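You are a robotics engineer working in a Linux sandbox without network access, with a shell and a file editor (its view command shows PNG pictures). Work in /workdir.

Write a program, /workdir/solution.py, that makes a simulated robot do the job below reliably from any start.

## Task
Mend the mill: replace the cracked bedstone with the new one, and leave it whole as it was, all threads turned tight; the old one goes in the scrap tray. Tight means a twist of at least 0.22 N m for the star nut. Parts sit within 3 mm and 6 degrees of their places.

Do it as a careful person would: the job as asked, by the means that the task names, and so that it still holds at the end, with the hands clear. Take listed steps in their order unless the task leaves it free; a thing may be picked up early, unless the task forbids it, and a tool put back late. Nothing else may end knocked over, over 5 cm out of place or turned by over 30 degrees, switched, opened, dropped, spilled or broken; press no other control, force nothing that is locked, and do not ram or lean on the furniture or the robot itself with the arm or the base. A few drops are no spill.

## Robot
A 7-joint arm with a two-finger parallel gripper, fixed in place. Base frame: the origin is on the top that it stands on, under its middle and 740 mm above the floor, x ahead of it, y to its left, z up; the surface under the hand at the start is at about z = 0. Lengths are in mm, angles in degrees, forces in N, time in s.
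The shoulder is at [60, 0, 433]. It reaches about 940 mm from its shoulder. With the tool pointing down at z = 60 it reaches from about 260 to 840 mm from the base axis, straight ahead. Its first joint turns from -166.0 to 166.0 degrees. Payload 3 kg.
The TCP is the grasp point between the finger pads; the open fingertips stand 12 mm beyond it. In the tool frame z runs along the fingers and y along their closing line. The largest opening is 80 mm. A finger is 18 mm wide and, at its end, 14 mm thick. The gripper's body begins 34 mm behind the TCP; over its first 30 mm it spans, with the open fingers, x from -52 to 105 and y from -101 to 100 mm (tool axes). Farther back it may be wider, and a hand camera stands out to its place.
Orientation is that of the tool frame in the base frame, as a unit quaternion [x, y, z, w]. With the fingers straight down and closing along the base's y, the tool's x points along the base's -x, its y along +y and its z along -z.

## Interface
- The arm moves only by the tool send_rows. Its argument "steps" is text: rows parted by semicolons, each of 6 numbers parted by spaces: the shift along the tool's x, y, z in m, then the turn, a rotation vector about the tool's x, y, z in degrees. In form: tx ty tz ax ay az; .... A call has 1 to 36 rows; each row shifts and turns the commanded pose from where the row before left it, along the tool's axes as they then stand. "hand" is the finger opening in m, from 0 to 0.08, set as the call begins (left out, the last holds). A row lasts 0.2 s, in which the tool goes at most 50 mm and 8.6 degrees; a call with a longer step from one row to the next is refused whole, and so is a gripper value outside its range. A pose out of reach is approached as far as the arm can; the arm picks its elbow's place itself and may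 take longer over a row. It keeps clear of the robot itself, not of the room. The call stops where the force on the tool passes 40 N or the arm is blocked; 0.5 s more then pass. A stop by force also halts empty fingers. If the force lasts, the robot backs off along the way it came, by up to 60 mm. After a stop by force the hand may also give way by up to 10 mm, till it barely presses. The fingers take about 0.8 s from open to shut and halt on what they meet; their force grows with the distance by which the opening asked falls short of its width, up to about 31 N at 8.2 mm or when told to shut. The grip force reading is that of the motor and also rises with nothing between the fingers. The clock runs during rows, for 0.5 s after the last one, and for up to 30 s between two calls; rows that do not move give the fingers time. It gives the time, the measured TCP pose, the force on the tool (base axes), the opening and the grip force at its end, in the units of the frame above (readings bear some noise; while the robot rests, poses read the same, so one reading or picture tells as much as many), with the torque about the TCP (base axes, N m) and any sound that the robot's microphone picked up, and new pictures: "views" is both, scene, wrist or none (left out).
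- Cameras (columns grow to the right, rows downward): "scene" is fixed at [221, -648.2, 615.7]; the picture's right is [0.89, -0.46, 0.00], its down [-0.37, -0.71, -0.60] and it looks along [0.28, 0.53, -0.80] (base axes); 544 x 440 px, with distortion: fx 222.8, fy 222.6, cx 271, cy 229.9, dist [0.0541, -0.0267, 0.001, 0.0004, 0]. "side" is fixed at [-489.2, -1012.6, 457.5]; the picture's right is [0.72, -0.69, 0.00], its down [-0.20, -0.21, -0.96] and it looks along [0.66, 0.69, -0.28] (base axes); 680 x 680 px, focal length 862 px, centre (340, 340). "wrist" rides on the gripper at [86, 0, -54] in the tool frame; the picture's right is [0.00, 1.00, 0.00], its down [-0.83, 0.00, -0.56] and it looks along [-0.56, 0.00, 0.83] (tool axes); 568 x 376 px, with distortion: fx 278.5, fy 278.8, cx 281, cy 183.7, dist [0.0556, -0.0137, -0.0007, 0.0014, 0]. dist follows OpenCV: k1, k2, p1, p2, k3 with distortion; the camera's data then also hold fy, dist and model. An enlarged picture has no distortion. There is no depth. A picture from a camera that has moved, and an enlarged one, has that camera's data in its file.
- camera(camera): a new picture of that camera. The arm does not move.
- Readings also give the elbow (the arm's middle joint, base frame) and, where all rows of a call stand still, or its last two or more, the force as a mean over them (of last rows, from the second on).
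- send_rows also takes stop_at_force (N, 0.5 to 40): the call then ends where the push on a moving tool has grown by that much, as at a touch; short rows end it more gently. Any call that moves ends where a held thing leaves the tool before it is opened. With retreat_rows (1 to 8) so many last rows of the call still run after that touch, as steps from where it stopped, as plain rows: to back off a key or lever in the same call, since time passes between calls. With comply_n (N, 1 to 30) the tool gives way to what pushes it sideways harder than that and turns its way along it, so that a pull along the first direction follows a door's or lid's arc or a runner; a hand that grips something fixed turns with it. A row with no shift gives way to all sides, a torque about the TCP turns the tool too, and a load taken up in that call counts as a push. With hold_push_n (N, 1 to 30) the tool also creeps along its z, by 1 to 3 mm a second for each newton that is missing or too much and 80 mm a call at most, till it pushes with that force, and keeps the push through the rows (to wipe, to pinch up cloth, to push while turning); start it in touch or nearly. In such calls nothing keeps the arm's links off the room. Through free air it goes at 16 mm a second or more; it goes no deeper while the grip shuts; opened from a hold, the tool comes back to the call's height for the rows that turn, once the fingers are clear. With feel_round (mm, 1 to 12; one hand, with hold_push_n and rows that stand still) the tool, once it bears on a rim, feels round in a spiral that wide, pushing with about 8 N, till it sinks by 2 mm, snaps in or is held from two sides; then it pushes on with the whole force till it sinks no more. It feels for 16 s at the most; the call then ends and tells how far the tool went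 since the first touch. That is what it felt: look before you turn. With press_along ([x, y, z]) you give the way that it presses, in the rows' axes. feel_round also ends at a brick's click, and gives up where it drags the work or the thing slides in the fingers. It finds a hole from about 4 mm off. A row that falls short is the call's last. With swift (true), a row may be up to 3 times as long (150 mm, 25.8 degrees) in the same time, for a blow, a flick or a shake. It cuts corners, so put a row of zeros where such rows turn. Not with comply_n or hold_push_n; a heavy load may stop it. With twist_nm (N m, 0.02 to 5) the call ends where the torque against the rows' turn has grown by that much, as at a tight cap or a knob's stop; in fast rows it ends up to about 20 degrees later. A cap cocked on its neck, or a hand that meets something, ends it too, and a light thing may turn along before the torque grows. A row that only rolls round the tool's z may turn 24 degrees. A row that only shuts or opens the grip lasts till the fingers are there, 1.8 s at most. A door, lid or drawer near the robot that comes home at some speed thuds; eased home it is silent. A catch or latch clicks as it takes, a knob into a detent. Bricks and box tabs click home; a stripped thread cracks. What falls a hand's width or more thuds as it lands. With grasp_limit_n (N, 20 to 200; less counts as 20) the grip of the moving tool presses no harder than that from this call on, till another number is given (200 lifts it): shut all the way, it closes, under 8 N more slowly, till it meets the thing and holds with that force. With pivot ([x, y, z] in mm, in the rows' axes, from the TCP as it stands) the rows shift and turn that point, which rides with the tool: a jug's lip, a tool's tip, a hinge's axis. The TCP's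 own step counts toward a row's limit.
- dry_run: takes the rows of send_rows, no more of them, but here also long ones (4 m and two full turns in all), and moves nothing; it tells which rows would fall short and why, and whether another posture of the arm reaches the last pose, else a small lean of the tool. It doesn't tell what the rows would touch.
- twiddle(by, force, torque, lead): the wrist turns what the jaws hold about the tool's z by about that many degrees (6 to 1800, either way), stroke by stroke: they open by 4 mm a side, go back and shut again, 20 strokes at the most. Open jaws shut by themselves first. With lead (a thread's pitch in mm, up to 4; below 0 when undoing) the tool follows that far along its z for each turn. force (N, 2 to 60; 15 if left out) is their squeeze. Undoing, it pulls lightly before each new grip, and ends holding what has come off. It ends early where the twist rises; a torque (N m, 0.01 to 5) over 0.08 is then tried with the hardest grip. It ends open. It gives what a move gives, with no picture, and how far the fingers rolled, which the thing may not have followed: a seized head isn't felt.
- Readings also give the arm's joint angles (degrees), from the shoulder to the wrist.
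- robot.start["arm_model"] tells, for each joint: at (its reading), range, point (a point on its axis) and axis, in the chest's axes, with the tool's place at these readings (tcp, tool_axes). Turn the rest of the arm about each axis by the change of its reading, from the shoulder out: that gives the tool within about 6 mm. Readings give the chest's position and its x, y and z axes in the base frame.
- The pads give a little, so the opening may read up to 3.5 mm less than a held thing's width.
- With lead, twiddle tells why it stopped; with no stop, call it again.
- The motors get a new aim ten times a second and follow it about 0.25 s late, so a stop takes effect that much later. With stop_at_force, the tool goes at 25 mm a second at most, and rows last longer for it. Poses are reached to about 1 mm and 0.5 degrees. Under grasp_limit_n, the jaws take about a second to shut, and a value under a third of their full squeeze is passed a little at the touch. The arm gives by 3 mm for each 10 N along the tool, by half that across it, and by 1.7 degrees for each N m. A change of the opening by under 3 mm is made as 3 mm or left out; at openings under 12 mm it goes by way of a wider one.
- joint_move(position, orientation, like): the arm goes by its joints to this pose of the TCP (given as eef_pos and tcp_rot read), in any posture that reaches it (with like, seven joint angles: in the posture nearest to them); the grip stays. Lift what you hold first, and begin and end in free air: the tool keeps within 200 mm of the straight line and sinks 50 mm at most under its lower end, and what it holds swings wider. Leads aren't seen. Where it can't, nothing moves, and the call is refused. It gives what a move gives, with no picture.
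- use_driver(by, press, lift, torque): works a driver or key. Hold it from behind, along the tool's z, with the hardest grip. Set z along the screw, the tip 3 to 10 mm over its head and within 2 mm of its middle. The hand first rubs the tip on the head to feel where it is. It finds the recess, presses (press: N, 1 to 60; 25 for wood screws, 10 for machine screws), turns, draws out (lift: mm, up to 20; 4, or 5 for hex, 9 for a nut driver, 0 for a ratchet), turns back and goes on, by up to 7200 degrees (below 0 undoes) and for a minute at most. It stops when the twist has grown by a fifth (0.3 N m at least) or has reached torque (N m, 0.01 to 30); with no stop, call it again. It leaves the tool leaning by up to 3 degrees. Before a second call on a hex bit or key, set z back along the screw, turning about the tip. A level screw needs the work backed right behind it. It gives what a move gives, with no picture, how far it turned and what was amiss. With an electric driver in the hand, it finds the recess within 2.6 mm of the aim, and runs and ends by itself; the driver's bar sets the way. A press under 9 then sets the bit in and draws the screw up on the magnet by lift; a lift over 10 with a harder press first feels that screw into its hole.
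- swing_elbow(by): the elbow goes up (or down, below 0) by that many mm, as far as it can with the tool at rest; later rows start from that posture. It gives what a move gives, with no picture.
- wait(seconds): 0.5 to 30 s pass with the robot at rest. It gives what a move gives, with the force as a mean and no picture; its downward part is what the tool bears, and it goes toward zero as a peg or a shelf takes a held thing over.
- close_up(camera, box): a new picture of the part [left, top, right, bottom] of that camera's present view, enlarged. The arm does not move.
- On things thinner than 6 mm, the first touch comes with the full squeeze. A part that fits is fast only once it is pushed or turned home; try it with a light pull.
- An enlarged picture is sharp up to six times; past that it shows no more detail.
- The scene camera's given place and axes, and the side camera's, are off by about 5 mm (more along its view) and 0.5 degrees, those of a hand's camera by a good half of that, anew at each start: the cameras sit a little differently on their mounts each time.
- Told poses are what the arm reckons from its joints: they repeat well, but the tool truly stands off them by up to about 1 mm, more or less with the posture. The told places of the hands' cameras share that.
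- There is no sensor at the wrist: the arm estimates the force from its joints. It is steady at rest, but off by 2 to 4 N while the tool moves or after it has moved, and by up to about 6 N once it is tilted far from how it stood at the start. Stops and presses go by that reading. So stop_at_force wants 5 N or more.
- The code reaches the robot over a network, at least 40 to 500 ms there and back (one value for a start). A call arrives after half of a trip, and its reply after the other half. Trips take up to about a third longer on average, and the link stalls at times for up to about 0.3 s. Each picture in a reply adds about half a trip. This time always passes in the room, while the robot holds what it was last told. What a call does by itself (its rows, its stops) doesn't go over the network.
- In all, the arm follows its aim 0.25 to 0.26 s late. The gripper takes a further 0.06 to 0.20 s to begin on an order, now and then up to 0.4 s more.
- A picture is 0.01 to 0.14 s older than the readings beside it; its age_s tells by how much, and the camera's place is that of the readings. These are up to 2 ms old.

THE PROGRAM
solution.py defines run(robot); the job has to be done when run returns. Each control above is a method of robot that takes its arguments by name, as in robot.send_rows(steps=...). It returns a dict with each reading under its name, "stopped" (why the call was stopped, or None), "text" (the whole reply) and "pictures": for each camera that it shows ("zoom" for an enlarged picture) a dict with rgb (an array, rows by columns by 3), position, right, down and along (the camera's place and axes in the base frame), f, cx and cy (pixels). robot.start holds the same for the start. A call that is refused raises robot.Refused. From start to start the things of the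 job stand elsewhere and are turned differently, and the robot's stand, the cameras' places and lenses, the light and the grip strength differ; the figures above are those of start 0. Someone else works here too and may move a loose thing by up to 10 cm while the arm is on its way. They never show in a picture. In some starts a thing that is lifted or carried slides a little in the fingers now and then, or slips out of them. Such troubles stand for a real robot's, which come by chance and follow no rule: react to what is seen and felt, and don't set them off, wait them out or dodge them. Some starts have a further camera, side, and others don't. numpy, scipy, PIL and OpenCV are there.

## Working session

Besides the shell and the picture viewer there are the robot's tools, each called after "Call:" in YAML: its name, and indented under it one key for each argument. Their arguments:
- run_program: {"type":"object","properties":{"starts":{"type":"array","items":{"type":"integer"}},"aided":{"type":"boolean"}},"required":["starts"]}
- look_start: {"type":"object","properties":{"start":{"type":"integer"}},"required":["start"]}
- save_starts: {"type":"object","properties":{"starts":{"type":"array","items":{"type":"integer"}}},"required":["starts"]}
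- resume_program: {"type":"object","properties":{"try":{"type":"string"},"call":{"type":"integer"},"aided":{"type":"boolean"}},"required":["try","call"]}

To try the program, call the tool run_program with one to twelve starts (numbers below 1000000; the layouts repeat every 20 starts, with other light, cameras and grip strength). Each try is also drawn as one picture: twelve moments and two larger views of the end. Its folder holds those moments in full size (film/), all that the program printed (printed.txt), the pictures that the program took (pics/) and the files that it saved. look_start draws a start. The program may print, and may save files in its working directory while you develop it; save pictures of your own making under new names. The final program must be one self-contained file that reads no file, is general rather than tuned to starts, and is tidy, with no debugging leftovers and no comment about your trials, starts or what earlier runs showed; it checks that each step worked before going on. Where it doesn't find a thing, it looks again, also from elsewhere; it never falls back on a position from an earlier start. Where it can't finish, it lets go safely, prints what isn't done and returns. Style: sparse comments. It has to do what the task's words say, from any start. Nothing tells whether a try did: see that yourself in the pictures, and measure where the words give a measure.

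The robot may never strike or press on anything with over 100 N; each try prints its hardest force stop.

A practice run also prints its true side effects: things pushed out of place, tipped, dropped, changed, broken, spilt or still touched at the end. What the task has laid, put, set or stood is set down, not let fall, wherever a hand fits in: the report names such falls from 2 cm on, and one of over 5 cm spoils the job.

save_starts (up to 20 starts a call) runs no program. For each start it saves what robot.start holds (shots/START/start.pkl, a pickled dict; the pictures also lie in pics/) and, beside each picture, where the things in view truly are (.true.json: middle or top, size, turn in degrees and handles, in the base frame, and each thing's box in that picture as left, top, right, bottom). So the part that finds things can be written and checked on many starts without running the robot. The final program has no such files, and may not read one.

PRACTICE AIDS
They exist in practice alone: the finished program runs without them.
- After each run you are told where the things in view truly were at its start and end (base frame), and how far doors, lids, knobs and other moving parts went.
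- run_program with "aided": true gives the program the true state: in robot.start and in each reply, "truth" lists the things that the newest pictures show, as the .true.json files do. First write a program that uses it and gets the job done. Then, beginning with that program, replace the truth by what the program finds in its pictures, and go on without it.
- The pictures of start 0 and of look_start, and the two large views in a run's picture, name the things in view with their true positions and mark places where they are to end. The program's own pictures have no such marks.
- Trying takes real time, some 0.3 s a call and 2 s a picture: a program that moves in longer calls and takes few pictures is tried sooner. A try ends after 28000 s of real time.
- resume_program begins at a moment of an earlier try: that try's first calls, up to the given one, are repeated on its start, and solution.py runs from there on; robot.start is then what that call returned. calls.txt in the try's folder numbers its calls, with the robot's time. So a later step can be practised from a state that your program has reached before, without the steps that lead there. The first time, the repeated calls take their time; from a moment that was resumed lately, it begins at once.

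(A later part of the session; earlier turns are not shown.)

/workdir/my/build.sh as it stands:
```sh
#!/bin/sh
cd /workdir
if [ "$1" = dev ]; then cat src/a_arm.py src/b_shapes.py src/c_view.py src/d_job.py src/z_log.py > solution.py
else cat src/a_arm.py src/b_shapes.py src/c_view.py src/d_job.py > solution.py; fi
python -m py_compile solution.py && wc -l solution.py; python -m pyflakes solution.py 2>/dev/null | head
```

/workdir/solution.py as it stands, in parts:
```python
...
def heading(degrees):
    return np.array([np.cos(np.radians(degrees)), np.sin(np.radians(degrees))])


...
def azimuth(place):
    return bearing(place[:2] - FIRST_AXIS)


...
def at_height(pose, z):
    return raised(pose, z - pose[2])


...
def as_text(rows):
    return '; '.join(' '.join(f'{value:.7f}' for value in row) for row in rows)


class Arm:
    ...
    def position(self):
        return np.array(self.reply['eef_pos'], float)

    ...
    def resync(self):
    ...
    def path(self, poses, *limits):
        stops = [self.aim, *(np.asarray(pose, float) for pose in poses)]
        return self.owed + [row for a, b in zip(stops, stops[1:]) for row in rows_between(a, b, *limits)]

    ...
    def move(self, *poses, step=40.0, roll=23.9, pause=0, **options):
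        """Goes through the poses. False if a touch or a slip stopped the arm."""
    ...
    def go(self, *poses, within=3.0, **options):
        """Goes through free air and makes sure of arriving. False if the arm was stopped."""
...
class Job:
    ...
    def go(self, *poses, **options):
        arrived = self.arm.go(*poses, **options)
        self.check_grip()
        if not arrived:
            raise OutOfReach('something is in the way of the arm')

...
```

```bash
cd /workdir; for r in 413 453; do echo == $r; sed -n '/> unscrew/,/< unscrew/p;/> screw_on/,/> tighten/p' runs/053_start$r/trace.txt | grep -vE "pause,hand|PIC|see_on" | cut -c1-150; done | head -170
```

```text
== 413
  > unscrew
    > reach_nut -120.00
        54s step [171.2,323.6,225.0,45.2,0.0] e [0.6,-0.1,-1.3] F [-0.1,0.0,0.6] Tz 0.15 gap 80.1 sw 5 j3 29.8 
        55s views [171.2,323.6,225.0,45.2,0.0] e [0.5,-0.1,-1.2] F [-0.1,0.0,0.6] Tz 0.15 gap 80.1 sw 5 j3 29.7 
        FIT nut [171.0,322.6,169.9,44.6,0.0,0.0] support 0.62 
      57s step,hand [171.2,323.6,225.0,-15.4,0.0] e [0.6,-0.2,-1.1] F [-0.7,0.0,-0.2] Tz 0.14 gap 59.8 sw 7 j3 39.6 
      58s step,hand [171.2,323.6,225.0,-15.4,0.0] e [-0.5,0.4,-0.1] F [-0.4,-0.2,0.7] Tz 0.12 gap 59.8 sw 7 j3 39.4 
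      59s step,hand [171.2,323.6,200.0,-15.4,0.0] e [-0.4,-0.1,-0.1] F [0.9,0.6,1.3] Tz 0.22 gap 59.8 sw 3 j3 41.9 
      61s stop_at_force [171.2,323.6,175.5,-15.4,0.0] e [-0.9,-0.3,-0.2] F [0.4,-0.8,0.4] Tz 0.06 gap 59.8 sw 4 j3 37.7 
      62s step,stop_at_force [171.2,323.6,169.5,-15.4,0.0] e [-0.9,0.2,-0.1] F [0.3,-0.7,1.6] Tz 0.06 gap 59.8 sw 5 j3 34.3 
    < reach_nut 169.50 
    64s move [171.2,323.6,169.5,-15.4,0.0] e [-0.8,0.1,-0.1] F [0.4,-0.7,1.5] Tz 0.07 gap 50.0 sw 5 j3 34.3 
    68s move [171.5,323.1,169.6,85.8,-0.3] e [0.0,0.0,0.0] F [-3.4,-3.5,9.2] Tz 0.11 gap 35.7 sw 10 j3 49.9 stopped in row 7: the force on the tool pa
  <! unscrew OutOfReach('the arm strains against the spindle')
<! take_off OutOfReach('the arm strains against the spindle')
73s step [171.2,323.0,380.0,85.5,-0.2] e [-0.2,-0.2,-0.2] F [0.4,-0.6,-0.5] Tz 0.14 gap 35.7 sw 31 j3 43.2 
> take_off star nut
  > unscrew
    > reach_nut -120.00
        77s step [171.2,323.6,225.0,45.2,0.0] e [-0.1,0.7,0.3] F [0.5,-0.1,1.5] Tz 0.03 gap 35.7 sw 1 j3 6.4 
        78s views [171.2,323.6,225.0,45.2,0.0] e [-0.3,0.4,0.8] F [0.1,-0.4,1.6] Tz 0.07 gap 35.7 sw 1 j3 6.4 
        FIT nut [170.8,322.7,170.5,26.2,0.0,0.0] support 0.60 
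      79s step,hand [171.2,323.6,225.0,-33.8,0.0] e [0.1,1.0,-0.1] F [0.2,-0.6,0.6] Tz 0.14 gap 59.8 sw 3 j3 18.9 
      80s step,hand [171.2,323.6,200.0,-33.8,0.0] e [0.5,1.5,0.5] F [-0.5,-0.5,0.7] Tz -0.02 gap 59.8 sw 1 j3 19.7 
      81s step,hand [171.2,323.6,200.0,-33.8,0.0] e [-0.3,-0.7,0.0] F [0.4,0.7,-0.3] Tz -0.08 gap 59.8 sw 1 j3 19.7 
      83s stop_at_force [171.2,323.6,175.5,-33.8,0.0] e [0.1,-0.3,-0.6] F [0.9,0.0,1.1] Tz 0.05 gap 59.8 sw 2 j3 18.2 
      84s step,stop_at_force [171.2,323.6,169.5,-33.8,0.0] e [0.2,-0.3,-0.1] F [-0.1,-0.1,1.1] Tz 0.19 gap 59.8 sw 2 j3 16.8 
    < reach_nut 170.01 
    87s move [171.2,323.6,170.0,-33.8,0.0] e [0.3,-0.2,-0.6] F [-0.1,-0.1,1.1] Tz 0.2 gap 49.7 sw 2 j3 16.9 
    91s move [171.2,323.6,171.0,206.2,0.0] e [0.1,0.1,-0.5] F [3.0,8.8,-9.2] Tz 0.2 gap 35.3 sw 10 j3 51.0 
    96s move [171.2,323.6,171.0,-33.8,0.0] e [0.1,-0.6,0.1] F [-0.3,0.3,0.2] Tz 0.02 gap 50.4 sw 2 j3 14.9 
    100s move [171.2,323.6,172.0,206.2,0.0] e [-0.3,0.1,0.2] F [7.0,6.9,-10.1] Tz 0.09 gap 35.7 sw 9 j3 51.0 
    105s move [171.2,323.6,172.0,-33.8,0.0] e [0.4,-0.6,0.4] F [-0.6,-0.1,1.4] Tz 0.11 gap 49.7 sw 2 j3 15.5 
    109s move [171.2,323.6,173.0,206.2,0.0] e [-0.4,0.1,0.2] F [-4.7,-8.1,28.9] Tz 0.09 gap 35.7 sw 8 j3 51.2 
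    114s move [171.2,323.6,173.0,-33.8,0.0] e [-0.1,-0.6,0.9] F [-0.2,-0.2,0.7] Tz 0.06 gap 49.7 sw 2 j3 17.3 
    118s move [171.2,323.6,174.0,206.2,0.0] e [-0.4,0.1,0.3] F [-3.3,2.7,2.4] Tz 0.18 gap 35.3 sw 7 j3 51.4 
    124s move [171.2,323.6,174.0,-33.8,0.0] e [-0.3,-0.4,0.6] F [-0.3,0.5,0.0] Tz 0.02 gap 50.4 sw 2 j3 18.7 
    127s move [171.1,324.1,175.3,135.1,-0.3] e [0.0,0.0,0.0] F [-12.5,-5.1,30.2] Tz 0.06 gap 35.7 sw 4 j3 40.2 stopped in row 10: the force on the too
  <! unscrew OutOfReach('the arm strains against the spindle')
<! take_off OutOfReach('the arm strains against the spindle')
132s step [171.1,324.1,380.0,135.1,-0.3] e [0.0,-0.3,-0.5] F [-0.1,0.1,-0.2] Tz 0.1 gap 49.7 sw 22 j3 33.6 
> take_off star nut
  > unscrew
    > reach_nut -120.00
        137s step [171.2,323.6,225.0,45.2,0.0] e [0.4,-0.1,-0.5] F [-0.2,0.4,0.8] Tz 0.24 gap 49.7 sw 1 j3 5.7 
        138s views [171.2,323.6,225.0,45.2,0.0] e [-0.0,-0.0,-0.1] F [-0.4,0.3,0.8] Tz 0.23 gap 49.7 sw 1 j3 5.7 
        FIT nut [171.0,322.7,174.8,75.0,0.0,0.0] support 0.67 
      139s step,hand [171.2,323.6,225.0,15.0,0.0] e [-0.1,0.8,-0.1] F [0.2,0.7,0.9] Tz 0.03 gap 59.8 sw 2 j3 10.7 
      140s step,hand [171.2,323.6,200.0,15.0,0.0] e [0.5,0.9,-0.3] F [0.2,-0.5,1.3] Tz 0.16 gap 59.8 sw 1 j3 11.2 
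      142s stop_at_force [171.2,323.6,175.5,15.0,0.0] e [-0.3,1.1,0.4] F [-1.1,-0.9,0.9] Tz 0.15 gap 59.8 sw 1 j3 10.6 
      143s step,stop_at_force [171.2,323.6,169.5,15.0,0.0] e [-0.3,0.9,-0.1] F [0.7,-0.8,1.7] Tz 0.12 gap 59.8 sw 1 j3 9.8 
    < reach_nut 174.40 
    146s move [171.2,323.6,174.4,15.0,0.0] e [-0.4,1.0,0.1] F [1.3,-0.4,-0.1] Tz 0.12 gap 49.7 sw 1 j3 10.6 
    150s move [171.2,323.6,175.4,255.0,0.0] e [0.3,0.4,0.1] F [-4.8,-2.2,11.3] Tz 0.06 gap 35.3 sw 3 j3 35.4 
    154s move [171.2,323.6,175.4,15.0,0.0] e [-0.6,0.8,-0.2] F [0.0,-1.3,0.9] Tz 0.01 gap 50.4 sw 1 j3 12.1 
    159s move [171.2,323.6,176.4,255.0,0.0] e [0.4,0.6,0.2] F [-8.7,-0.4,10.4] Tz 0.19 gap 35.7 sw 3 j3 35.4 
    164s move [171.2,323.6,176.4,15.0,0.0] e [-0.0,0.9,0.1] F [-0.3,0.1,0.9] Tz 0.15 gap 49.7 sw 1 j3 14.1 
    168s move [171.2,323.6,177.4,255.0,0.0] e [0.2,0.7,-0.2] F [10.0,6.7,-18.9] Tz -0.01 gap 35.7 sw 3 j3 34.2 
    173s move [171.2,323.6,177.4,15.0,0.0] e [-0.1,0.9,0.2] F [0.7,-0.5,1.2] Tz 0.09 gap 49.7 sw 1 j3 14.7 
    178s move [171.2,323.6,178.4,255.0,0.0] e [-0.0,1.0,-0.1] F [1.0,-2.0,-0.2] Tz 0.11 gap 35.3 sw 2 j3 32.2 
    182s move [171.2,323.6,178.4,15.0,0.0] e [0.1,0.2,0.1] F [-0.3,0.6,1.5] Tz 0.05 gap 50.4 sw 1 j3 15.2 
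    187s move [171.2,323.6,179.4,255.0,0.0] e [0.2,0.6,-0.0] F [-0.2,-0.7,1.0] Tz -0.02 gap 35.3 sw 3 j3 38.2 
    191s move [171.2,323.6,178.5,15.0,0.0] e [-0.5,0.9,0.4] F [-0.8,0.8,1.2] Tz -0.06 gap 49.3 sw 1 j3 18.9 
    196s move [171.2,323.6,179.5,255.0,0.0] e [0.1,1.2,0.8] F [-0.2,-0.4,1.4] Tz -0.05 gap 35.3 sw 3 j3 43.2 
    > grasp star nut
    < grasp None Hold([0.0,0.0,0.0],0.0,0.0)
    198s step,stop_at_force [171.2,323.6,189.5,255.0,0.0] e [-0.9,1.2,0.4] F [-0.1,-0.3,0.5] Tz 0.06 gap 35.3 sw 0 j3 46.4 
    > lift_off
      200s stop_at_force [171.2,323.6,201.5,255.0,0.0] e [0.4,0.7,0.9] F [0.7,-0.5,-0.4] Tz 0.03 gap 35.3 sw 4 j3 46.2 
      200s step [171.2,323.6,205.0,255.0,0.0] e [-0.9,1.0,0.7] F [0.3,-0.2,-0.1] Tz -0.03 gap 35.3 sw 5 j3 46.0 
    < lift_off None 
  < unscrew None 
> screw_on
  > reach_nut 120.00
    649s step [171.2,323.6,380.0,45.2,0.0] e [-0.5,-0.3,0.3] F [0.9,1.2,0.8] Tz 0.04 gap 59.5 sw 16 j3 25.7 
      652s step [171.2,323.6,225.0,45.2,0.0] e [-0.8,0.4,-1.3] F [1.1,0.1,2.3] Tz 0.09 gap 59.5 sw 1 j3 6.3 
      653s views [171.2,323.6,225.0,45.2,0.0] e [-0.8,0.5,-0.8] F [1.1,0.1,2.4] Tz 0.08 gap 59.5 sw 1 j3 6.3 
      FIT nut [170.8,322.8,178.9,44.3,0.0,0.0] support 0.65 
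    656s step,hand [171.2,323.6,225.0,224.3,0.0] e [-0.8,0.6,-1.2] F [0.6,0.4,1.0] Tz -0.01 gap 59.5 sw 3 j3 -19.5 
    657s step,hand [171.2,323.6,225.0,224.3,0.0] e [-0.0,0.3,0.4] F [-0.2,0.3,1.1] Tz 0.0 gap 59.5 sw 3 j3 -19.1 
    658s step,hand [171.2,323.6,200.0,224.3,0.0] e [0.7,-0.4,1.0] F [-0.1,-0.7,1.5] Tz 0.01 gap 59.5 sw 1 j3 -19.6 
    659s step,hand [171.2,323.6,200.0,224.3,0.0] e [0.1,-0.0,0.0] F [-0.1,-0.7,0.7] Tz 0.12 gap 59.5 sw 1 j3 -19.5 
    660s stop_at_force [171.2,323.6,175.5,224.3,0.0] e [-0.5,0.3,-0.4] F [0.6,-0.6,1.2] Tz 0.12 gap 59.5 sw 2 j3 -17.4 
    662s step,stop_at_force [171.2,323.6,169.5,224.3,0.0] e [-0.4,0.2,-0.1] F [0.8,-0.2,1.5] Tz 0.13 gap 59.5 sw 2 j3 -16.1 
  < reach_nut 178.47 
  664s move [171.2,323.6,178.5,224.3,0.0] e [-0.7,0.1,-0.7] F [-0.6,-1.4,0.7] Tz 0.09 gap 49.3 sw 1 j3 -17.8 
  668s twist_nm [171.2,323.6,177.5,-15.7,0.0] e [0.6,0.5,-0.5] F [4.6,-2.6,1.8] Tz 0.08 gap 35.3 sw 5 j3 -45.5 
  674s move [171.2,323.6,177.5,224.3,0.0] e [-0.8,0.6,0.0] F [0.5,0.2,1.1] Tz 0.0 gap 49.3 sw 1 j3 -9.1 
  678s twist_nm [171.2,323.6,176.5,-15.7,0.0] e [0.4,0.4,0.2] F [2.9,-5.7,8.2] Tz 0.16 gap 35.3 sw 2 j3 -29.5 
  683s move [171.2,323.6,176.5,224.3,0.0] e [-0.2,0.1,-0.1] F [0.2,0.3,0.6] Tz 0.05 gap 50.4 sw 0 j3 2.1 
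  688s twist_nm [171.2,323.6,175.5,-15.7,0.0] e [0.3,0.1,-0.2] F [4.0,-3.2,4.6] Tz -0.01 gap 35.7 sw 2 j3 -21.2 
  692s move [171.2,323.6,175.5,224.3,0.0] e [-1.0,0.3,-0.5] F [0.5,-0.8,0.5] Tz 0.06 gap 49.7 sw 0 j3 3.5 
  696s twist_nm [171.2,323.6,174.5,-15.7,0.0] e [0.5,0.3,-0.4] F [3.2,-0.9,1.9] Tz 0.22 gap 35.3 sw 3 j3 -28.4 
  701s move [171.2,323.6,174.5,224.3,0.0] e [0.1,0.5,-1.1] F [-0.3,-0.3,0.0] Tz 0.08 gap 49.3 sw 1 j3 6.4 
  705s twist_nm [171.2,323.6,173.5,-15.7,0.0] e [0.3,0.6,-1.2] F [3.6,-1.5,0.9] Tz 0.14 gap 35.3 sw 2 j3 -19.6 
  709s move [171.2,323.6,173.5,224.3,0.0] e [-0.3,0.2,-1.1] F [0.5,-0.1,1.2] Tz 0.01 gap 49.3 sw 1 j3 8.4 
  714s twist_nm [171.2,323.6,172.5,-15.7,0.0] e [0.5,0.3,-1.3] F [4.3,-2.2,2.5] Tz 0.1 gap 35.3 sw 2 j3 -19.9 
  719s move [171.2,323.6,172.5,224.3,0.0] e [-0.8,1.1,-1.3] F [0.6,-0.2,0.0] Tz 0.04 gap 50.4 sw 2 j3 16.1 
  723s twist_nm [171.2,323.6,171.5,-15.7,0.0] e [0.1,0.6,-1.2] F [1.7,-4.1,7.3] Tz 0.07 gap 35.7 sw 2 j3 -18.6 
  772s twiddle 465.0 [171.3,324.0,168.8,92.3,0.9] e [0.0,0.0,0.0] F [0.2,-0.4,0.4] Tz 0.2 gap 54.9 sw 0 j3 -4.0 the twist at the wrist rose to the tor
  775s move [171.3,324.0,168.8,45.2,0.0] e [0.3,-0.4,-0.2] F [-0.6,0.2,1.2] Tz 0.16 gap 49.7 sw 1 j3 -8.2 
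    777s step [171.2,323.6,225.0,45.2,0.0] e [0.2,-0.4,-0.2] F [-0.1,-0.6,1.9] Tz 0.08 gap 49.7 sw 1 j3 -9.5 
    778s views [171.2,323.6,225.0,45.2,0.0] e [0.2,-0.4,-0.3] F [-0.1,-0.7,1.8] Tz 0.08 gap 49.7 sw 1 j3 -9.5 
    FIT nut [170.9,322.9,169.9,30.3,0.0,0.0] support 0.59 
< screw_on True 
> tighten
== 453
  > unscrew
    > reach_nut -120.00
        50s step [170.9,324.1,225.0,45.2,0.0] e [-0.4,1.0,-0.8] F [0.5,1.1,0.5] Tz 0.13 gap 79.9 sw 5 j3 29.7 
        51s views [170.9,324.1,225.0,45.2,0.0] e [-0.4,1.0,-0.8] F [0.5,1.1,0.5] Tz 0.12 gap 79.9 sw 5 j3 29.6 
        FIT nut [170.3,323.4,170.0,44.7,0.0,0.0] support 0.62 
      52s step,hand [170.9,324.1,225.0,-15.3,0.0] e [-0.3,0.7,-0.8] F [-0.6,0.4,0.2] Tz 0.09 gap 60.1 sw 7 j3 39.1 
      53s step,hand [170.9,324.1,200.0,-15.3,0.0] e [0.5,1.0,-0.3] F [-0.8,0.4,-0.9] Tz 0.34 gap 60.1 sw 2 j3 41.8 
      55s stop_at_force [170.9,324.1,175.5,-15.3,0.0] e [0.4,0.9,-0.9] F [-0.2,-0.1,0.9] Tz 0.2 gap 60.1 sw 4 j3 37.1 
      56s step,stop_at_force [170.9,324.1,169.5,-15.3,0.0] e [0.3,1.1,-0.9] F [1.4,-0.5,0.3] Tz 0.17 gap 60.1 sw 6 j3 33.8 
    < reach_nut 169.50 
    58s move [170.9,324.1,169.5,-15.3,0.0] e [0.3,1.1,-0.9] F [1.3,-0.5,0.3] Tz 0.17 gap 50.0 sw 6 j3 33.8 
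    62s move [170.9,324.1,170.5,224.7,0.0] e [-0.2,-0.2,-0.9] F [-0.6,-7.2,1.9] Tz 0.15 gap 35.6 sw 28 j3 69.7 
    67s move [170.9,324.1,170.5,-15.3,0.0] e [0.1,0.5,-0.6] F [-0.2,0.7,0.0] Tz 0.11 gap 49.6 sw 5 j3 31.6 
    71s move [170.9,324.1,171.5,224.7,0.0] e [0.2,0.1,-1.1] F [-0.6,-3.4,-1.5] Tz 0.19 gap 35.6 sw 27 j3 70.1 
    76s move [170.9,324.1,171.5,-15.3,0.0] e [-0.0,0.4,-0.3] F [-0.5,-0.1,0.7] Tz -0.03 gap 49.6 sw 4 j3 32.6 
    80s move [170.9,324.1,172.5,224.7,0.0] e [0.1,-0.1,-0.3] F [-1.2,-4.5,0.1] Tz 0.01 gap 35.6 sw 27 j3 70.7 
    84s move [170.9,324.1,172.5,-15.3,0.0] e [-0.0,0.8,0.1] F [-1.3,0.4,0.3] Tz 0.1 gap 50.5 sw 4 j3 33.7 
    89s move [170.9,324.1,173.5,224.7,0.0] e [0.4,0.1,-0.3] F [-1.3,-3.5,-0.1] Tz 0.04 gap 35.6 sw 27 j3 71.4 
    94s move [170.9,324.1,173.5,-15.3,0.0] e [0.2,0.9,-0.3] F [-0.3,0.9,-0.1] Tz 0.09 gap 49.6 sw 4 j3 34.0 
    98s move [170.9,324.1,174.5,224.7,0.0] e [0.1,0.0,-0.4] F [-1.4,-8.4,3.0] Tz 0.0 gap 35.6 sw 26 j3 71.8 
    103s move [170.9,324.1,174.5,-15.3,0.0] e [0.2,0.8,-0.6] F [0.3,-0.6,-0.5] Tz 0.06 gap 49.6 sw 4 j3 34.8 
    108s move [170.9,324.1,175.5,224.7,0.0] e [0.3,0.0,-0.9] F [-2.2,-4.0,-1.4] Tz 0.04 gap 35.6 sw 25 j3 71.4 
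    114s move [170.9,324.1,175.5,-15.3,0.0] e [0.2,0.6,-0.3] F [-0.2,0.8,-0.2] Tz -0.02 gap 49.6 sw 4 j3 35.8 
    118s move [170.9,324.1,176.5,224.7,0.0] e [0.2,-0.1,-0.2] F [-0.2,-1.8,0.2] Tz 0.01 gap 35.6 sw 25 j3 72.4 
    123s move [170.9,324.1,176.5,-15.3,0.0] e [0.3,0.4,0.6] F [0.0,0.6,-1.3] Tz 0.14 gap 49.6 sw 3 j3 36.5 
    127s move [170.9,324.1,177.5,224.7,0.0] e [-0.1,-0.2,0.4] F [-1.9,-4.8,1.9] Tz 0.07 gap 35.6 sw 24 j3 73.2 
    131s move [170.9,324.1,177.5,-15.3,0.0] e [0.2,0.3,0.4] F [-1.3,0.5,-0.5] Tz 0.18 gap 49.6 sw 3 j3 38.2 
    135s move [170.9,324.1,178.5,224.7,0.0] e [-0.1,-0.3,0.1] F [-0.5,-4.5,0.5] Tz 0.1 gap 35.6 sw 22 j3 73.2 
    140s move [170.9,324.1,178.5,-15.3,0.0] e [-0.2,0.8,0.3] F [-0.6,-0.5,0.2] Tz 0.07 gap 49.6 sw 3 j3 38.8 
    144s move [170.9,324.1,179.5,224.7,0.0] e [0.2,0.5,0.7] F [-0.2,0.5,0.5] Tz -0.05 gap 35.6 sw 21 j3 73.7 
    > grasp star nut
    < grasp None Hold([0.0,0.0,0.0],0.0,0.0)
    146s step,stop_at_force [170.9,324.1,189.5,224.7,0.0] e [0.6,0.8,0.9] F [-0.3,0.0,-0.5] Tz 0.04 gap 35.6 sw 21 j3 81.6 
    > lift_off
      148s stop_at_force [170.9,324.1,201.5,224.7,0.0] e [0.1,0.7,0.1] F [0.3,0.6,-0.9] Tz -0.07 gap 35.6 sw 22 j3 90.4 
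      148s step [170.9,324.1,205.0,224.7,0.0] e [-0.2,0.7,0.3] F [0.7,0.9,-0.7] Tz -0.14 gap 35.6 sw 22 j3 92.5 
    < lift_off None 
  < unscrew None 
> screw_on
  > reach_nut 120.00
    563s step [170.9,324.1,380.0,45.2,0.0] e [-0.8,-0.2,0.4] F [0.2,-0.3,-0.3] Tz -0.12 gap 59.6 sw 25 j3 38.2 
      567s step [170.9,324.1,225.0,45.2,0.0] e [-1.6,0.4,0.2] F [0.9,-1.0,-0.5] Tz 0.07 gap 59.6 sw 1 j3 6.4 
      567s views [170.9,324.1,225.0,45.2,0.0] e [-1.6,0.6,-0.1] F [1.2,-0.9,-0.3] Tz 0.02 gap 59.6 sw 1 j3 6.4 
      FIT nut [170.1,323.4,179.0,45.1,0.0,0.0] support 0.63 
    570s step,hand [170.9,324.1,225.0,225.1,0.0] e [-1.3,0.5,-0.4] F [0.1,-0.4,-0.1] Tz 0.03 gap 59.6 sw 3 j3 -18.5 
    571s step,hand [170.9,324.1,225.0,225.1,0.0] e [-0.2,1.0,0.1] F [0.5,-0.4,0.2] Tz -0.09 gap 59.6 sw 3 j3 -18.5 
    572s step,hand [170.9,324.1,200.0,225.1,0.0] e [0.8,0.5,1.1] F [0.7,-0.1,-0.1] Tz 0.1 gap 59.6 sw 1 j3 -19.1 
    572s step,hand [170.9,324.1,200.0,225.1,0.0] e [-1.2,-0.2,-1.1] F [0.9,0.3,0.1] Tz 0.14 gap 59.6 sw 1 j3 -18.8 
    574s stop_at_force [170.9,324.1,175.5,225.1,0.0] e [-0.6,0.0,-0.9] F [0.6,-0.3,0.0] Tz 0.17 gap 59.6 sw 2 j3 -16.9 
    575s step,stop_at_force [170.9,324.1,169.5,225.1,0.0] e [-0.6,0.1,-0.7] F [0.1,-0.6,0.5] Tz 0.14 gap 59.6 sw 2 j3 -15.7 
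  < reach_nut 178.49 
  577s move [170.9,324.1,178.5,225.1,0.0] e [-0.5,0.3,-1.1] F [-0.5,1.1,-0.1] Tz -0.06 gap 49.6 sw 1 j3 -17.3 
  582s twist_nm [170.9,324.1,177.5,-14.9,0.0] e [-0.0,0.1,-0.9] F [1.1,0.0,-0.8] Tz 0.14 gap 35.6 sw 5 j3 -46.0 
  586s move [170.9,324.1,177.5,225.1,0.0] e [-0.5,-0.4,-0.8] F [-0.4,0.0,0.4] Tz 0.13 gap 49.6 sw 1 j3 -17.6 
  590s twist_nm [170.9,324.1,176.5,-14.9,0.0] e [0.4,-0.1,-0.6] F [3.6,2.9,-0.1] Tz 0.11 gap 35.6 sw 5 j3 -44.5 
  595s move [170.9,324.1,176.5,225.1,0.0] e [-0.4,-0.1,-1.0] F [-0.2,0.0,-0.4] Tz 0.03 gap 49.6 sw 1 j3 -16.4 
  599s twist_nm [170.9,324.1,175.5,-14.9,0.0] e [0.2,0.0,-0.8] F [4.5,4.1,-0.5] Tz -0.05 gap 35.6 sw 5 j3 -44.7 
  603s move [170.9,324.1,175.5,225.1,0.0] e [-0.8,0.0,-1.1] F [0.9,-0.5,-0.2] Tz -0.02 gap 49.6 sw 1 j3 -11.3 
  608s twist_nm [170.9,324.1,174.5,-14.9,0.0] e [-0.0,0.1,-1.0] F [3.3,1.8,0.4] Tz -0.06 gap 35.6 sw 5 j3 -43.0 
  612s move [170.9,324.1,174.5,225.1,0.0] e [-0.8,0.1,-0.7] F [1.0,0.3,0.5] Tz -0.01 gap 49.6 sw 1 j3 -9.7 
  616s twist_nm [170.9,324.1,173.5,-14.9,0.0] e [0.2,0.1,-0.7] F [1.8,-0.5,5.3] Tz 0.09 gap 35.6 sw 6 j3 -41.9 
  621s move [170.9,324.1,173.5,225.1,0.0] e [-0.8,0.0,-1.0] F [1.2,-0.2,0.0] Tz -0.01 gap 49.6 sw 1 j3 -7.3 
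```

```bash
cd /workdir; sed -n '845,864p;884,902p;923,946p' runs/053_start453/trace.txt | cut -c1-140; grep -n "joint_move\|swing_elbow" runs/053_start453/calls.txt | tail -32 | tr '\n' ';'; grep -n "passed its limit" runs/053_start425/trace.txt | cut -c1-150
```

```text
  634s twist_nm [170.9,324.1,171.5,-14.9,0.0] e [0.4,0.0,-1.2] F [5.3,-7.0,16.0] Tz 0.21 gap 35.6 sw 6 j3 -37.7 
  639s twiddle 31.0 [171.2,323.3,170.8,-63.9,-0.3] e [0.0,0.0,0.0] F [-1.2,-0.1,1.4] Tz 0.09 gap 35.7 sw 7 j3 -46.0 the force on the tool pa
  641s pause,hand [171.2,323.3,170.8,-63.9,-0.3] e [0.1,0.0,0.0] F [0.8,0.2,-0.1] Tz 0.06 gap 49.6 sw 7 j3 -46.0 
<! screw_on OutOfReach('the arm strains against the spindle')
642s step [171.2,323.3,380.0,-63.9,-0.3] e [0.3,0.5,-190.4] F [1.9,0.5,0.6] Tz 0.02 gap 49.6 sw 12 j3 -85.0 
> screw_on
  > reach_nut 120.00
    643s step [171.5,323.8,380.0,-64.0,-0.3] e [0.1,0.1,-190.5] F [2.0,0.4,0.6] Tz 0.03 gap 49.6 sw 12 j3 -84.9 
    > see_on_spindle star nut
      644s step [170.9,324.1,225.0,45.2,0.0] e [1.3,1.1,-34.3] F [1.1,0.1,0.5] Tz 0.02 gap 49.6 sw 10 j3 -85.0 
      645s step [170.9,324.1,225.0,45.2,0.0] e [2.1,1.4,-34.4] F [0.0,-0.2,0.2] Tz -0.09 gap 49.6 sw 9 j3 -85.0 
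      646s step [170.9,324.1,225.0,45.2,0.0] e [1.6,2.3,-33.9] F [0.3,-0.2,0.1] Tz -0.06 gap 49.6 sw 10 j3 -85.1 
    <! see_on_spindle OutOfReach('the arm does not reach where it has to go')
  <! reach_nut OutOfReach('the arm does not reach where it has to go')
<! screw_on OutOfReach('the arm does not reach where it has to go')
648s step [172.5,326.4,380.0,-48.3,-0.2] e [0.9,0.3,-188.7] F [0.6,-1.3,0.4] Tz -0.03 gap 49.6 sw 12 j3 -84.5 
> screw_on
  > reach_nut 120.00
    648s step [173.4,326.7,380.0,-48.4,-0.2] e [-0.4,0.8,-188.1] F [0.0,-0.7,0.3] Tz -0.07 gap 49.6 sw 13 j3 -85.3 
    > see_on_spindle star nut
  > reach_nut 120.00
    > see_on_spindle star nut
      665s step [170.9,324.1,225.0,45.2,0.0] e [-0.7,0.0,-0.2] F [-0.5,-0.8,0.3] Tz 0.12 gap 49.6 sw 1 j3 5.5 
      666s views [170.9,324.1,225.0,45.2,0.0] e [-0.6,0.2,0.2] F [-0.6,-0.5,0.3] Tz 0.12 gap 49.6 sw 1 j3 5.5 
      PIC 54
      FIT nut [170.6,323.4,171.4,55.6,0.0,0.0] support 0.60 
    < see_on_spindle [170.6,323.4,171.4,55.6,0.0,0.0] 
    668s step,hand [170.9,324.1,225.0,235.6,0.0] e [-0.8,0.4,0.1] F [0.2,-1.0,0.0] Tz 0.03 gap 59.5 sw 4 j3 -21.3 
    669s step,hand [170.9,324.1,200.0,235.6,0.0] e [-0.1,0.9,0.2] F [0.5,-0.5,0.1] Tz 0.07 gap 59.5 sw 1 j3 -21.9 
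    670s stop_at_force [170.9,324.1,175.5,235.6,0.0] e [-0.9,0.8,0.0] F [0.3,1.0,0.4] Tz 0.14 gap 59.5 sw 2 j3 -19.5 
    672s step,stop_at_force [170.9,324.1,169.5,235.6,0.0] e [-0.4,0.9,0.0] F [1.6,-0.9,-0.2] Tz 0.09 gap 59.5 sw 3 j3 -17.8 
  < reach_nut 170.93 
  681s twiddle 255.0 [170.6,324.5,169.5,-56.5,0.5] e [0.0,0.0,0.0] F [-0.1,-3.0,1.2] Tz 0.0 gap 35.8 sw 10 j3 -49.3 the force on the tool pa
  683s pause,hand [170.6,324.5,169.5,-56.5,0.5] e [0.0,0.0,0.0] F [0.2,0.6,0.4] Tz 0.0 gap 49.7 sw 10 j3 -49.3 
<! screw_on OutOfReach('the arm strains against the spindle')
684s step [170.6,324.5,380.0,-56.5,0.5] e [-0.4,-0.1,-190.6] F [0.4,-0.4,-0.4] Tz -0.15 gap 49.7 sw 4 j3 -88.8 
> screw_on
  > reach_nut 120.00
    685s step [170.2,324.4,380.0,-56.2,0.5] e [0.7,0.6,-189.5] F [0.5,-1.4,-0.9] Tz 0.04 gap 49.7 sw 12 j3 -85.2 
  > reach_nut 120.00
    > see_on_spindle star nut
      702s step [170.9,324.1,225.0,45.2,0.0] e [-0.8,0.5,0.0] F [0.1,-0.2,-0.5] Tz 0.09 gap 49.7 sw 1 j3 5.4 
      702s views [170.9,324.1,225.0,45.2,0.0] e [-0.9,0.6,0.1] F [0.0,-0.3,-0.7] Tz 0.1 gap 49.7 sw 1 j3 5.4 
      PIC 55
      FIT nut [170.3,323.3,170.2,62.7,0.0,0.0] support 0.60 
    < see_on_spindle [170.3,323.3,170.2,62.7,0.0,0.0] 
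    705s step,hand [170.9,324.1,225.0,242.7,0.0] e [-1.1,0.6,-0.4] F [1.2,-0.4,0.1] Tz 0.0 gap 59.6 sw 4 j3 -22.2 
    706s step,hand [170.9,324.1,225.0,242.7,0.0] e [0.5,0.0,-0.3] F [1.0,-0.7,0.6] Tz 0.02 gap 59.6 sw 4 j3 -22.2 
    707s step,hand [170.9,324.1,200.0,242.7,0.0] e [1.0,-0.1,1.1] F [-0.5,-0.4,1.3] Tz 0.02 gap 59.6 sw 1 j3 -22.6 
    708s step,hand [170.9,324.1,200.0,242.7,0.0] e [-0.2,0.7,-0.4] F [-0.6,-0.6,0.1] Tz 0.01 gap 59.6 sw 1 j3 -22.7 
    709s stop_at_force [170.9,324.1,175.5,242.7,0.0] e [-0.6,0.5,-0.4] F [0.5,-1.1,1.3] Tz 0.14 gap 59.6 sw 2 j3 -20.3 
    711s step,stop_at_force [170.9,324.1,169.5,242.7,0.0] e [-0.8,0.0,-0.6] F [1.1,-0.9,1.5] Tz 0.17 gap 59.6 sw 3 j3 -18.5 
  < reach_nut 169.76 
  728s twiddle 135.0 [170.4,324.2,167.8,153.4,-0.7] e [0.0,0.0,0.0] F [0.7,-1.1,1.7] Tz 0.1 gap 55.0 sw 3 j3 -17.7 the twist at the wrist ro
  729s pause,hand [170.4,324.2,167.8,153.4,-0.7] e [0.0,0.0,-0.1] F [0.7,-1.0,1.7] Tz 0.11 gap 50.0 sw 3 j3 -17.7 
  732s move [170.4,324.2,167.8,45.2,0.0] e [-0.2,-0.1,-0.1] F [0.4,-1.1,0.6] Tz -0.01 gap 50.0 sw 6 j3 -35.2 
  > see_on_spindle star nut
    734s step [170.9,324.1,225.0,45.2,0.0] e [-0.6,0.3,0.4] F [0.4,-0.4,0.1] Tz -0.06 gap 50.0 sw 9 j3 -45.6 
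    734s views [170.9,324.1,225.0,45.2,0.0] e [-0.6,0.4,0.4] F [0.4,-0.4,0.0] Tz -0.06 gap 50.0 sw 9 j3 -45.6 
    PIC 56
    FIT nut [170.6,323.3,170.1,29.3,0.0,0.0] support 0.57 
  < see_on_spindle [170.6,323.3,170.1,29.3,0.0,0.0] 
< screw_on True 
90:90 173.4 s swing_elbow;102:102 189.6 s swing_elbow;124:124 223.6 s swing_elbow;278:278 451.9 s swing_elbow;359:359 564.6 s joint_move;414:414 663.0 s joint_move;434:434 699.6 s joint_move;449:449 738.7 s joint_move;182:      188s step,stop_at_force [300.9,-293.1,14.2,-44.6,0.1] e [0.0,0.0,0.0] F [-0.1,-0.5,4.2] Tz -0.01 gap 28.8 sw 1 j3 -7.9 stopped in row 6: the
```

```bash
cd /workdir; awk '$2>633 && $2<645' runs/053_start453/calls.txt; cat > my/exp9.py <<'EOF'

def run(robot):
    job = Job(robot); arm = job.arm
    def show(tag): print(tag, np.round(arm.position), np.round(arm.aim[3]), arm.reply['joint angles'], arm.reply['stopped'])
    x, y = 170.9, 324.1
    def rise():
        arm.move(at_height(arm.aim, 260), step=20); arm.resync(); show('  rise')
        return arm.position[2] > 250
    def back():
        arm.go([x, y, 200, arm.aim[3], 0]); arm.go([x, y, 171, arm.aim[3], 0], step=10); show('  down')
        arm.go([x, y, 171, -64, 0]); show('  rolled back')
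    show('start')
    try:
        print(robot.dry_run(steps=as_text(arm.path([at_height(arm.aim, 260)], 20, 8, 8)))['text'][:600])
        rise()
        arm.move([*arm.aim[:3], 116, 0]); arm.resync(); show('roll when stuck')
        if rise():
            back()
            if not rise():
                arm.reply = robot.swing_elbow(by=400); arm.resync(); show('swing'); rise()
    except Exception as e: print('FAILED', repr(e))
EOF
my/build.sh dev; cat my/exp9.py >> solution.py
```

```text
395 634.5 s send_rows
396 638.9 s twiddle
397 641.1 s send_rows
398 642.3 s send_rows
399 643.2 s send_rows
400 644.2 s send_rows
1484 solution.py
```

Call:
resume_program:
  try: "053_start453"
  call: 397

```text
start 453: the program ran to its end; ended at 649 s after 4 calls; force stops 1, the hardest at 40 N; side effects: none; picture: runs/054_start453/film.png
truly, at the start (base frame, mm): new bedstone middle [401.0, 296.0, 9.0], turned -160.0 degrees; mill hopper middle [171.0, 324.0, 92.0], turned 45.0 degrees; mill crank middle [197.0, 350.0, 132.0], turned 45.0 degrees; brass collar middle [171.0, 324.0, 150.0], turned 45.0 degrees; star nut middle [171.0, 324.0, 164.0], turned 45.0 degrees; scrap tray top [313.0, 467.0, 4.0], turned -108.0 degrees
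truly, at the end (base frame, mm): new bedstone middle [171.0, 324.0, 64.0], turned -134.0 degrees; runner stone middle [171.0, 324.0, 82.0], turned 45.0 degrees; mill hopper middle [170.0, 324.0, 92.0], turned 45.0 degrees; mill crank middle [198.0, 349.0, 131.0], turned 44.0 degrees; brass collar middle [171.0, 323.0, 151.0], turned 47.0 degrees; star nut middle [171.0, 324.0, 166.0], turned 116.0 degrees; cracked bedstone middle [313.0, 465.0, 13.0], turned 102.0 degrees; scrap tray top [313.0, 467.0, 4.0], turned -108.0 degrees; scrap tray middle [313.0, 467.0, 13.0], turned -108.0 degrees; leaflet middle [50.0, 610.0, 133.0], turned 37.0 degrees; peg board middle [-83.0, 169.0, 27.0], turned 45.0 degrees
start [171. 323. 171.] -64.0 [123.8, 7.1, -46.0, 164.6, 24.9, 11.8, 117.6] None
would fall short: row 3, 4, 5, 6 (row 3: joint 1 at its end (1 is at the shoulder); short by 17.0 mm and 0.0 degrees; another posture of the arm reaches the last pose)
  rise [171. 324. 190.] -64.0 [163.4, 7.7, -85.0, 164.9, 27.5, 16.5, 116.0] None
roll when stuck [171. 324. 189.] 116.0 [162.8, 5.7, -85.7, 165.5, 22.9, 15.0, -61.2] None
  rise [172. 324. 190.] 116.0 [163.9, 7.7, -85.4, 165.0, 28.9, 16.1, -65.4] None
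```

```bash
cd /workdir; cat > my/exp9.py <<'EOF'

def run(robot):
    job = Job(robot); arm = job.arm
    def show(tag): print(tag, np.round(arm.position), np.round(arm.aim[3]), arm.reply['joint angles'], np.round(arm.reply['elbow']), arm.reply['stopped'])
    x, y = 170.9, 324.1
    def rise():
        arm.move(at_height(arm.aim, 260), step=20); arm.resync(); show('  rise')
        return arm.position[2] > 250
    def back():
        arm.go([x, y, 200, arm.aim[3], 0]); arm.go([x, y, 171, arm.aim[3], 0], step=10); show('  down')
        for _ in range(4):
            arm.go([x, y, 171, -64, 0]); show('  rolled back')
            if arm.reply['joint angles'][2] < -40: break
            arm.go([x, y, 171, 60, 0])
    def swing(by):
        try: arm.reply = robot.swing_elbow(by=by); arm.resync(); show(f'swing {by}')
        except robot.Refused as e: print('refused', e)
    show('start')
    try:
        rise(); swing(400)
        if not rise():
            swing(400); rise()
        back()
        swing(400); rise()
        back()
        arm.go([x, y, 171, 116, 0]); show('roll first'); rise()
    except Exception as e: print('FAILED', repr(e))
EOF
my/build.sh dev; cat my/exp9.py >> solution.py
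```

```text
1484 solution.py
```

Call:
resume_program:
  try: "053_start453"
  call: 397

```text
start 453: the program ran to its end; ended at 649 s after 8 calls; force stops 0; side effects: none; picture: runs/055_start453/film.png
truly, at the start (base frame, mm): new bedstone middle [401.0, 296.0, 9.0], turned -160.0 degrees; mill hopper middle [171.0, 324.0, 92.0], turned 45.0 degrees; mill crank middle [197.0, 350.0, 132.0], turned 45.0 degrees; brass collar middle [171.0, 324.0, 150.0], turned 45.0 degrees; star nut middle [171.0, 324.0, 164.0], turned 45.0 degrees; scrap tray top [313.0, 467.0, 4.0], turned -108.0 degrees
truly, at the end (base frame, mm): runner stone middle [171.0, 324.0, 82.0], turned 45.0 degrees; mill hopper middle [170.0, 324.0, 92.0], turned 45.0 degrees; mill crank middle [198.0, 349.0, 131.0], turned 44.0 degrees; brass collar middle [171.0, 323.0, 151.0], turned 47.0 degrees; star nut middle [171.0, 324.0, 166.0], turned 116.0 degrees; cracked bedstone middle [313.0, 465.0, 13.0], turned 102.0 degrees; scrap tray top [313.0, 467.0, 4.0], turned -108.0 degrees; scrap tray middle [313.0, 467.0, 13.0], turned -108.0 degrees; leaflet middle [50.0, 610.0, 133.0], turned 37.0 degrees; peg board middle [-83.0, 169.0, 27.0], turned 45.0 degrees
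start [171. 323. 171.] -64.0 [123.8, 7.1, -46.0, 164.6, 24.9, 11.8, 117.6] [ 56. 113. 740.] None
  rise [171. 323. 190.] -64.0 [164.8, 7.8, -86.3, 165.0, 27.6, 16.6, 115.8] [ 35.  92. 745.] None
swing 400 [171. 323. 190.] -64.0 [164.7, 7.8, -86.2, 165.0, 27.6, 16.5, 115.9] [ 35.  92. 745.] None
  rise [172. 324. 190.] -64.0 [163.5, 8.3, -84.6, 164.7, 29.1, 16.8, 114.8] [ 32.  94. 745.] None
swing 400 [172. 324. 190.] -64.0 [163.5, 8.3, -84.6, 164.7, 29.1, 16.8, 114.8] [ 32.  94. 745.] None
  rise [172. 324. 190.] -64.0 [163.5, 8.3, -84.6, 164.7, 29.1, 16.8, 114.8] [ 32.  94. 745.] None
FAILED OutOfReach('the arm does not reach where it has to go')
```

```bash
cd /workdir; python3 - <<'EOF'
s=open('my/exp9.py').read()
s=s[:s.index("    try:\n        rise(); swing")]+'''    try:
        rise()
        arm.move([x, y, 171, arm.aim[3], 0], step=10); arm.resync(); show('down again')
        swing(400)
        arm.move([x, y, 171, 116, 0]); arm.resync(); show('roll first')
        if rise():
            back(); swing(400)
            if rise(): back()
        show('now')
        rise()
        if arm.position[2] < 250:
            a = azimuth(arm.position) + 40
            for _ in range(4):
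                arm.move(arm.aim + [*(6 * heading(a)), 6, 0, 0]); arm.resync(); show('out and up')
            rise()
    except Exception as e: print('FAILED', repr(e))
'''
open('my/exp9.py','w').write(s)
EOF
my/build.sh dev; cat my/exp9.py >> solution.py
```

```text
1484 solution.py
```

Call:
resume_program:
  try: "053_start453"
  call: 397

```text
start 453: the program ran to its end; ended at 664 s after 16 calls; force stops 0; side effects: none; picture: runs/056_start453/film.png
truly, at the start (base frame, mm): new bedstone middle [401.0, 296.0, 9.0], turned -160.0 degrees; mill hopper middle [171.0, 324.0, 92.0], turned 45.0 degrees; mill crank middle [197.0, 350.0, 132.0], turned 45.0 degrees; brass collar middle [171.0, 324.0, 150.0], turned 45.0 degrees; star nut middle [171.0, 324.0, 164.0], turned 45.0 degrees; scrap tray top [313.0, 467.0, 4.0], turned -108.0 degrees
truly, at the end (base frame, mm): runner stone middle [171.0, 324.0, 82.0], turned 45.0 degrees; mill hopper middle [170.0, 324.0, 92.0], turned 45.0 degrees; mill crank middle [198.0, 349.0, 131.0], turned 44.0 degrees; brass collar middle [171.0, 323.0, 151.0], turned 47.0 degrees; star nut middle [171.0, 324.0, 166.0], turned 116.0 degrees; cracked bedstone middle [313.0, 465.0, 13.0], turned 102.0 degrees; scrap tray top [313.0, 467.0, 4.0], turned -108.0 degrees; scrap tray middle [313.0, 467.0, 13.0], turned -108.0 degrees; leaflet middle [50.0, 610.0, 133.0], turned 37.0 degrees; peg board middle [-83.0, 169.0, 27.0], turned 45.0 degrees
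start [171. 323. 171.] -64.0 [123.8, 7.1, -46.0, 164.6, 24.9, 11.8, 117.6] [ 56. 113. 740.] None
  rise [171. 323. 190.] -64.0 [164.8, 7.8, -86.3, 165.0, 27.6, 16.6, 115.8] [ 35.  92. 745.] None
down again [171. 325. 170.] -64.0 [136.9, 10.8, -55.5, 163.1, 40.3, 13.8, 106.4] [ 30. 121. 735.] None
swing 400 [171. 325. 170.] -64.0 [137.0, 10.7, -55.6, 163.1, 40.2, 13.8, 106.5] [ 30. 121. 735.] None
roll first [171. 324. 171.] 116.0 [99.7, 5.0, -25.4, 165.4, 11.5, 10.1, -53.1] [ 78. 107. 741.] None
  rise [171. 324. 260.] 116.0 [96.5, -17.6, -29.4, 165.7, -16.9, 30.8, -33.1] [103. -22. 756.] None
  down [171. 325. 170.] 116.0 [102.3, 5.4, -27.3, 165.1, 14.2, 10.5, -54.8] [ 75. 108. 741.] None
  rolled back [171. 325. 171.] -64.0 [140.1, 11.6, -58.0, 162.8, 42.8, 14.6, 105.1] [ 23. 122. 734.] None
swing 400 [171. 324. 171.] -64.0 [126.9, 7.9, -47.9, 164.2, 29.7, 11.9, 114.1] [ 50. 115. 738.] None
  rise [171. 325. 190.] -64.0 [163.9, 7.4, -85.3, 165.0, 27.8, 16.0, 115.8] [ 37.  92. 746.] None
now [171. 325. 190.] -64.0 [163.9, 7.4, -85.3, 165.0, 27.8, 16.0, 115.8] [ 37.  92. 746.] None
  rise [171. 325. 190.] -64.0 [163.5, 7.9, -84.8, 164.6, 29.6, 16.9, 114.2] [ 35.  93. 745.] None
out and up [171. 328. 191.] -64.0 [163.3, 7.2, -84.9, 164.6, 26.4, 16.2, 116.9] [ 39.  92. 746.] None
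out and up [170. 331. 193.] -64.0 [164.0, 6.8, -86.0, 164.3, 24.7, 16.5, 118.3] [ 41.  91. 746.] None
out and up [170. 333. 193.] -64.0 [164.6, 7.0, -86.3, 164.1, 24.8, 16.8, 118.5] [ 40.  91. 746.] None
out and up [170. 334. 194.] -64.0 [163.3, 6.9, -85.1, 163.9, 24.5, 16.8, 118.6] [ 41.  92. 746.] None
  rise [170. 333. 194.] -64.0 [163.1, 7.0, -85.1, 163.7, 25.5, 17.4, 117.7] [ 40.  92. 746.] None
```

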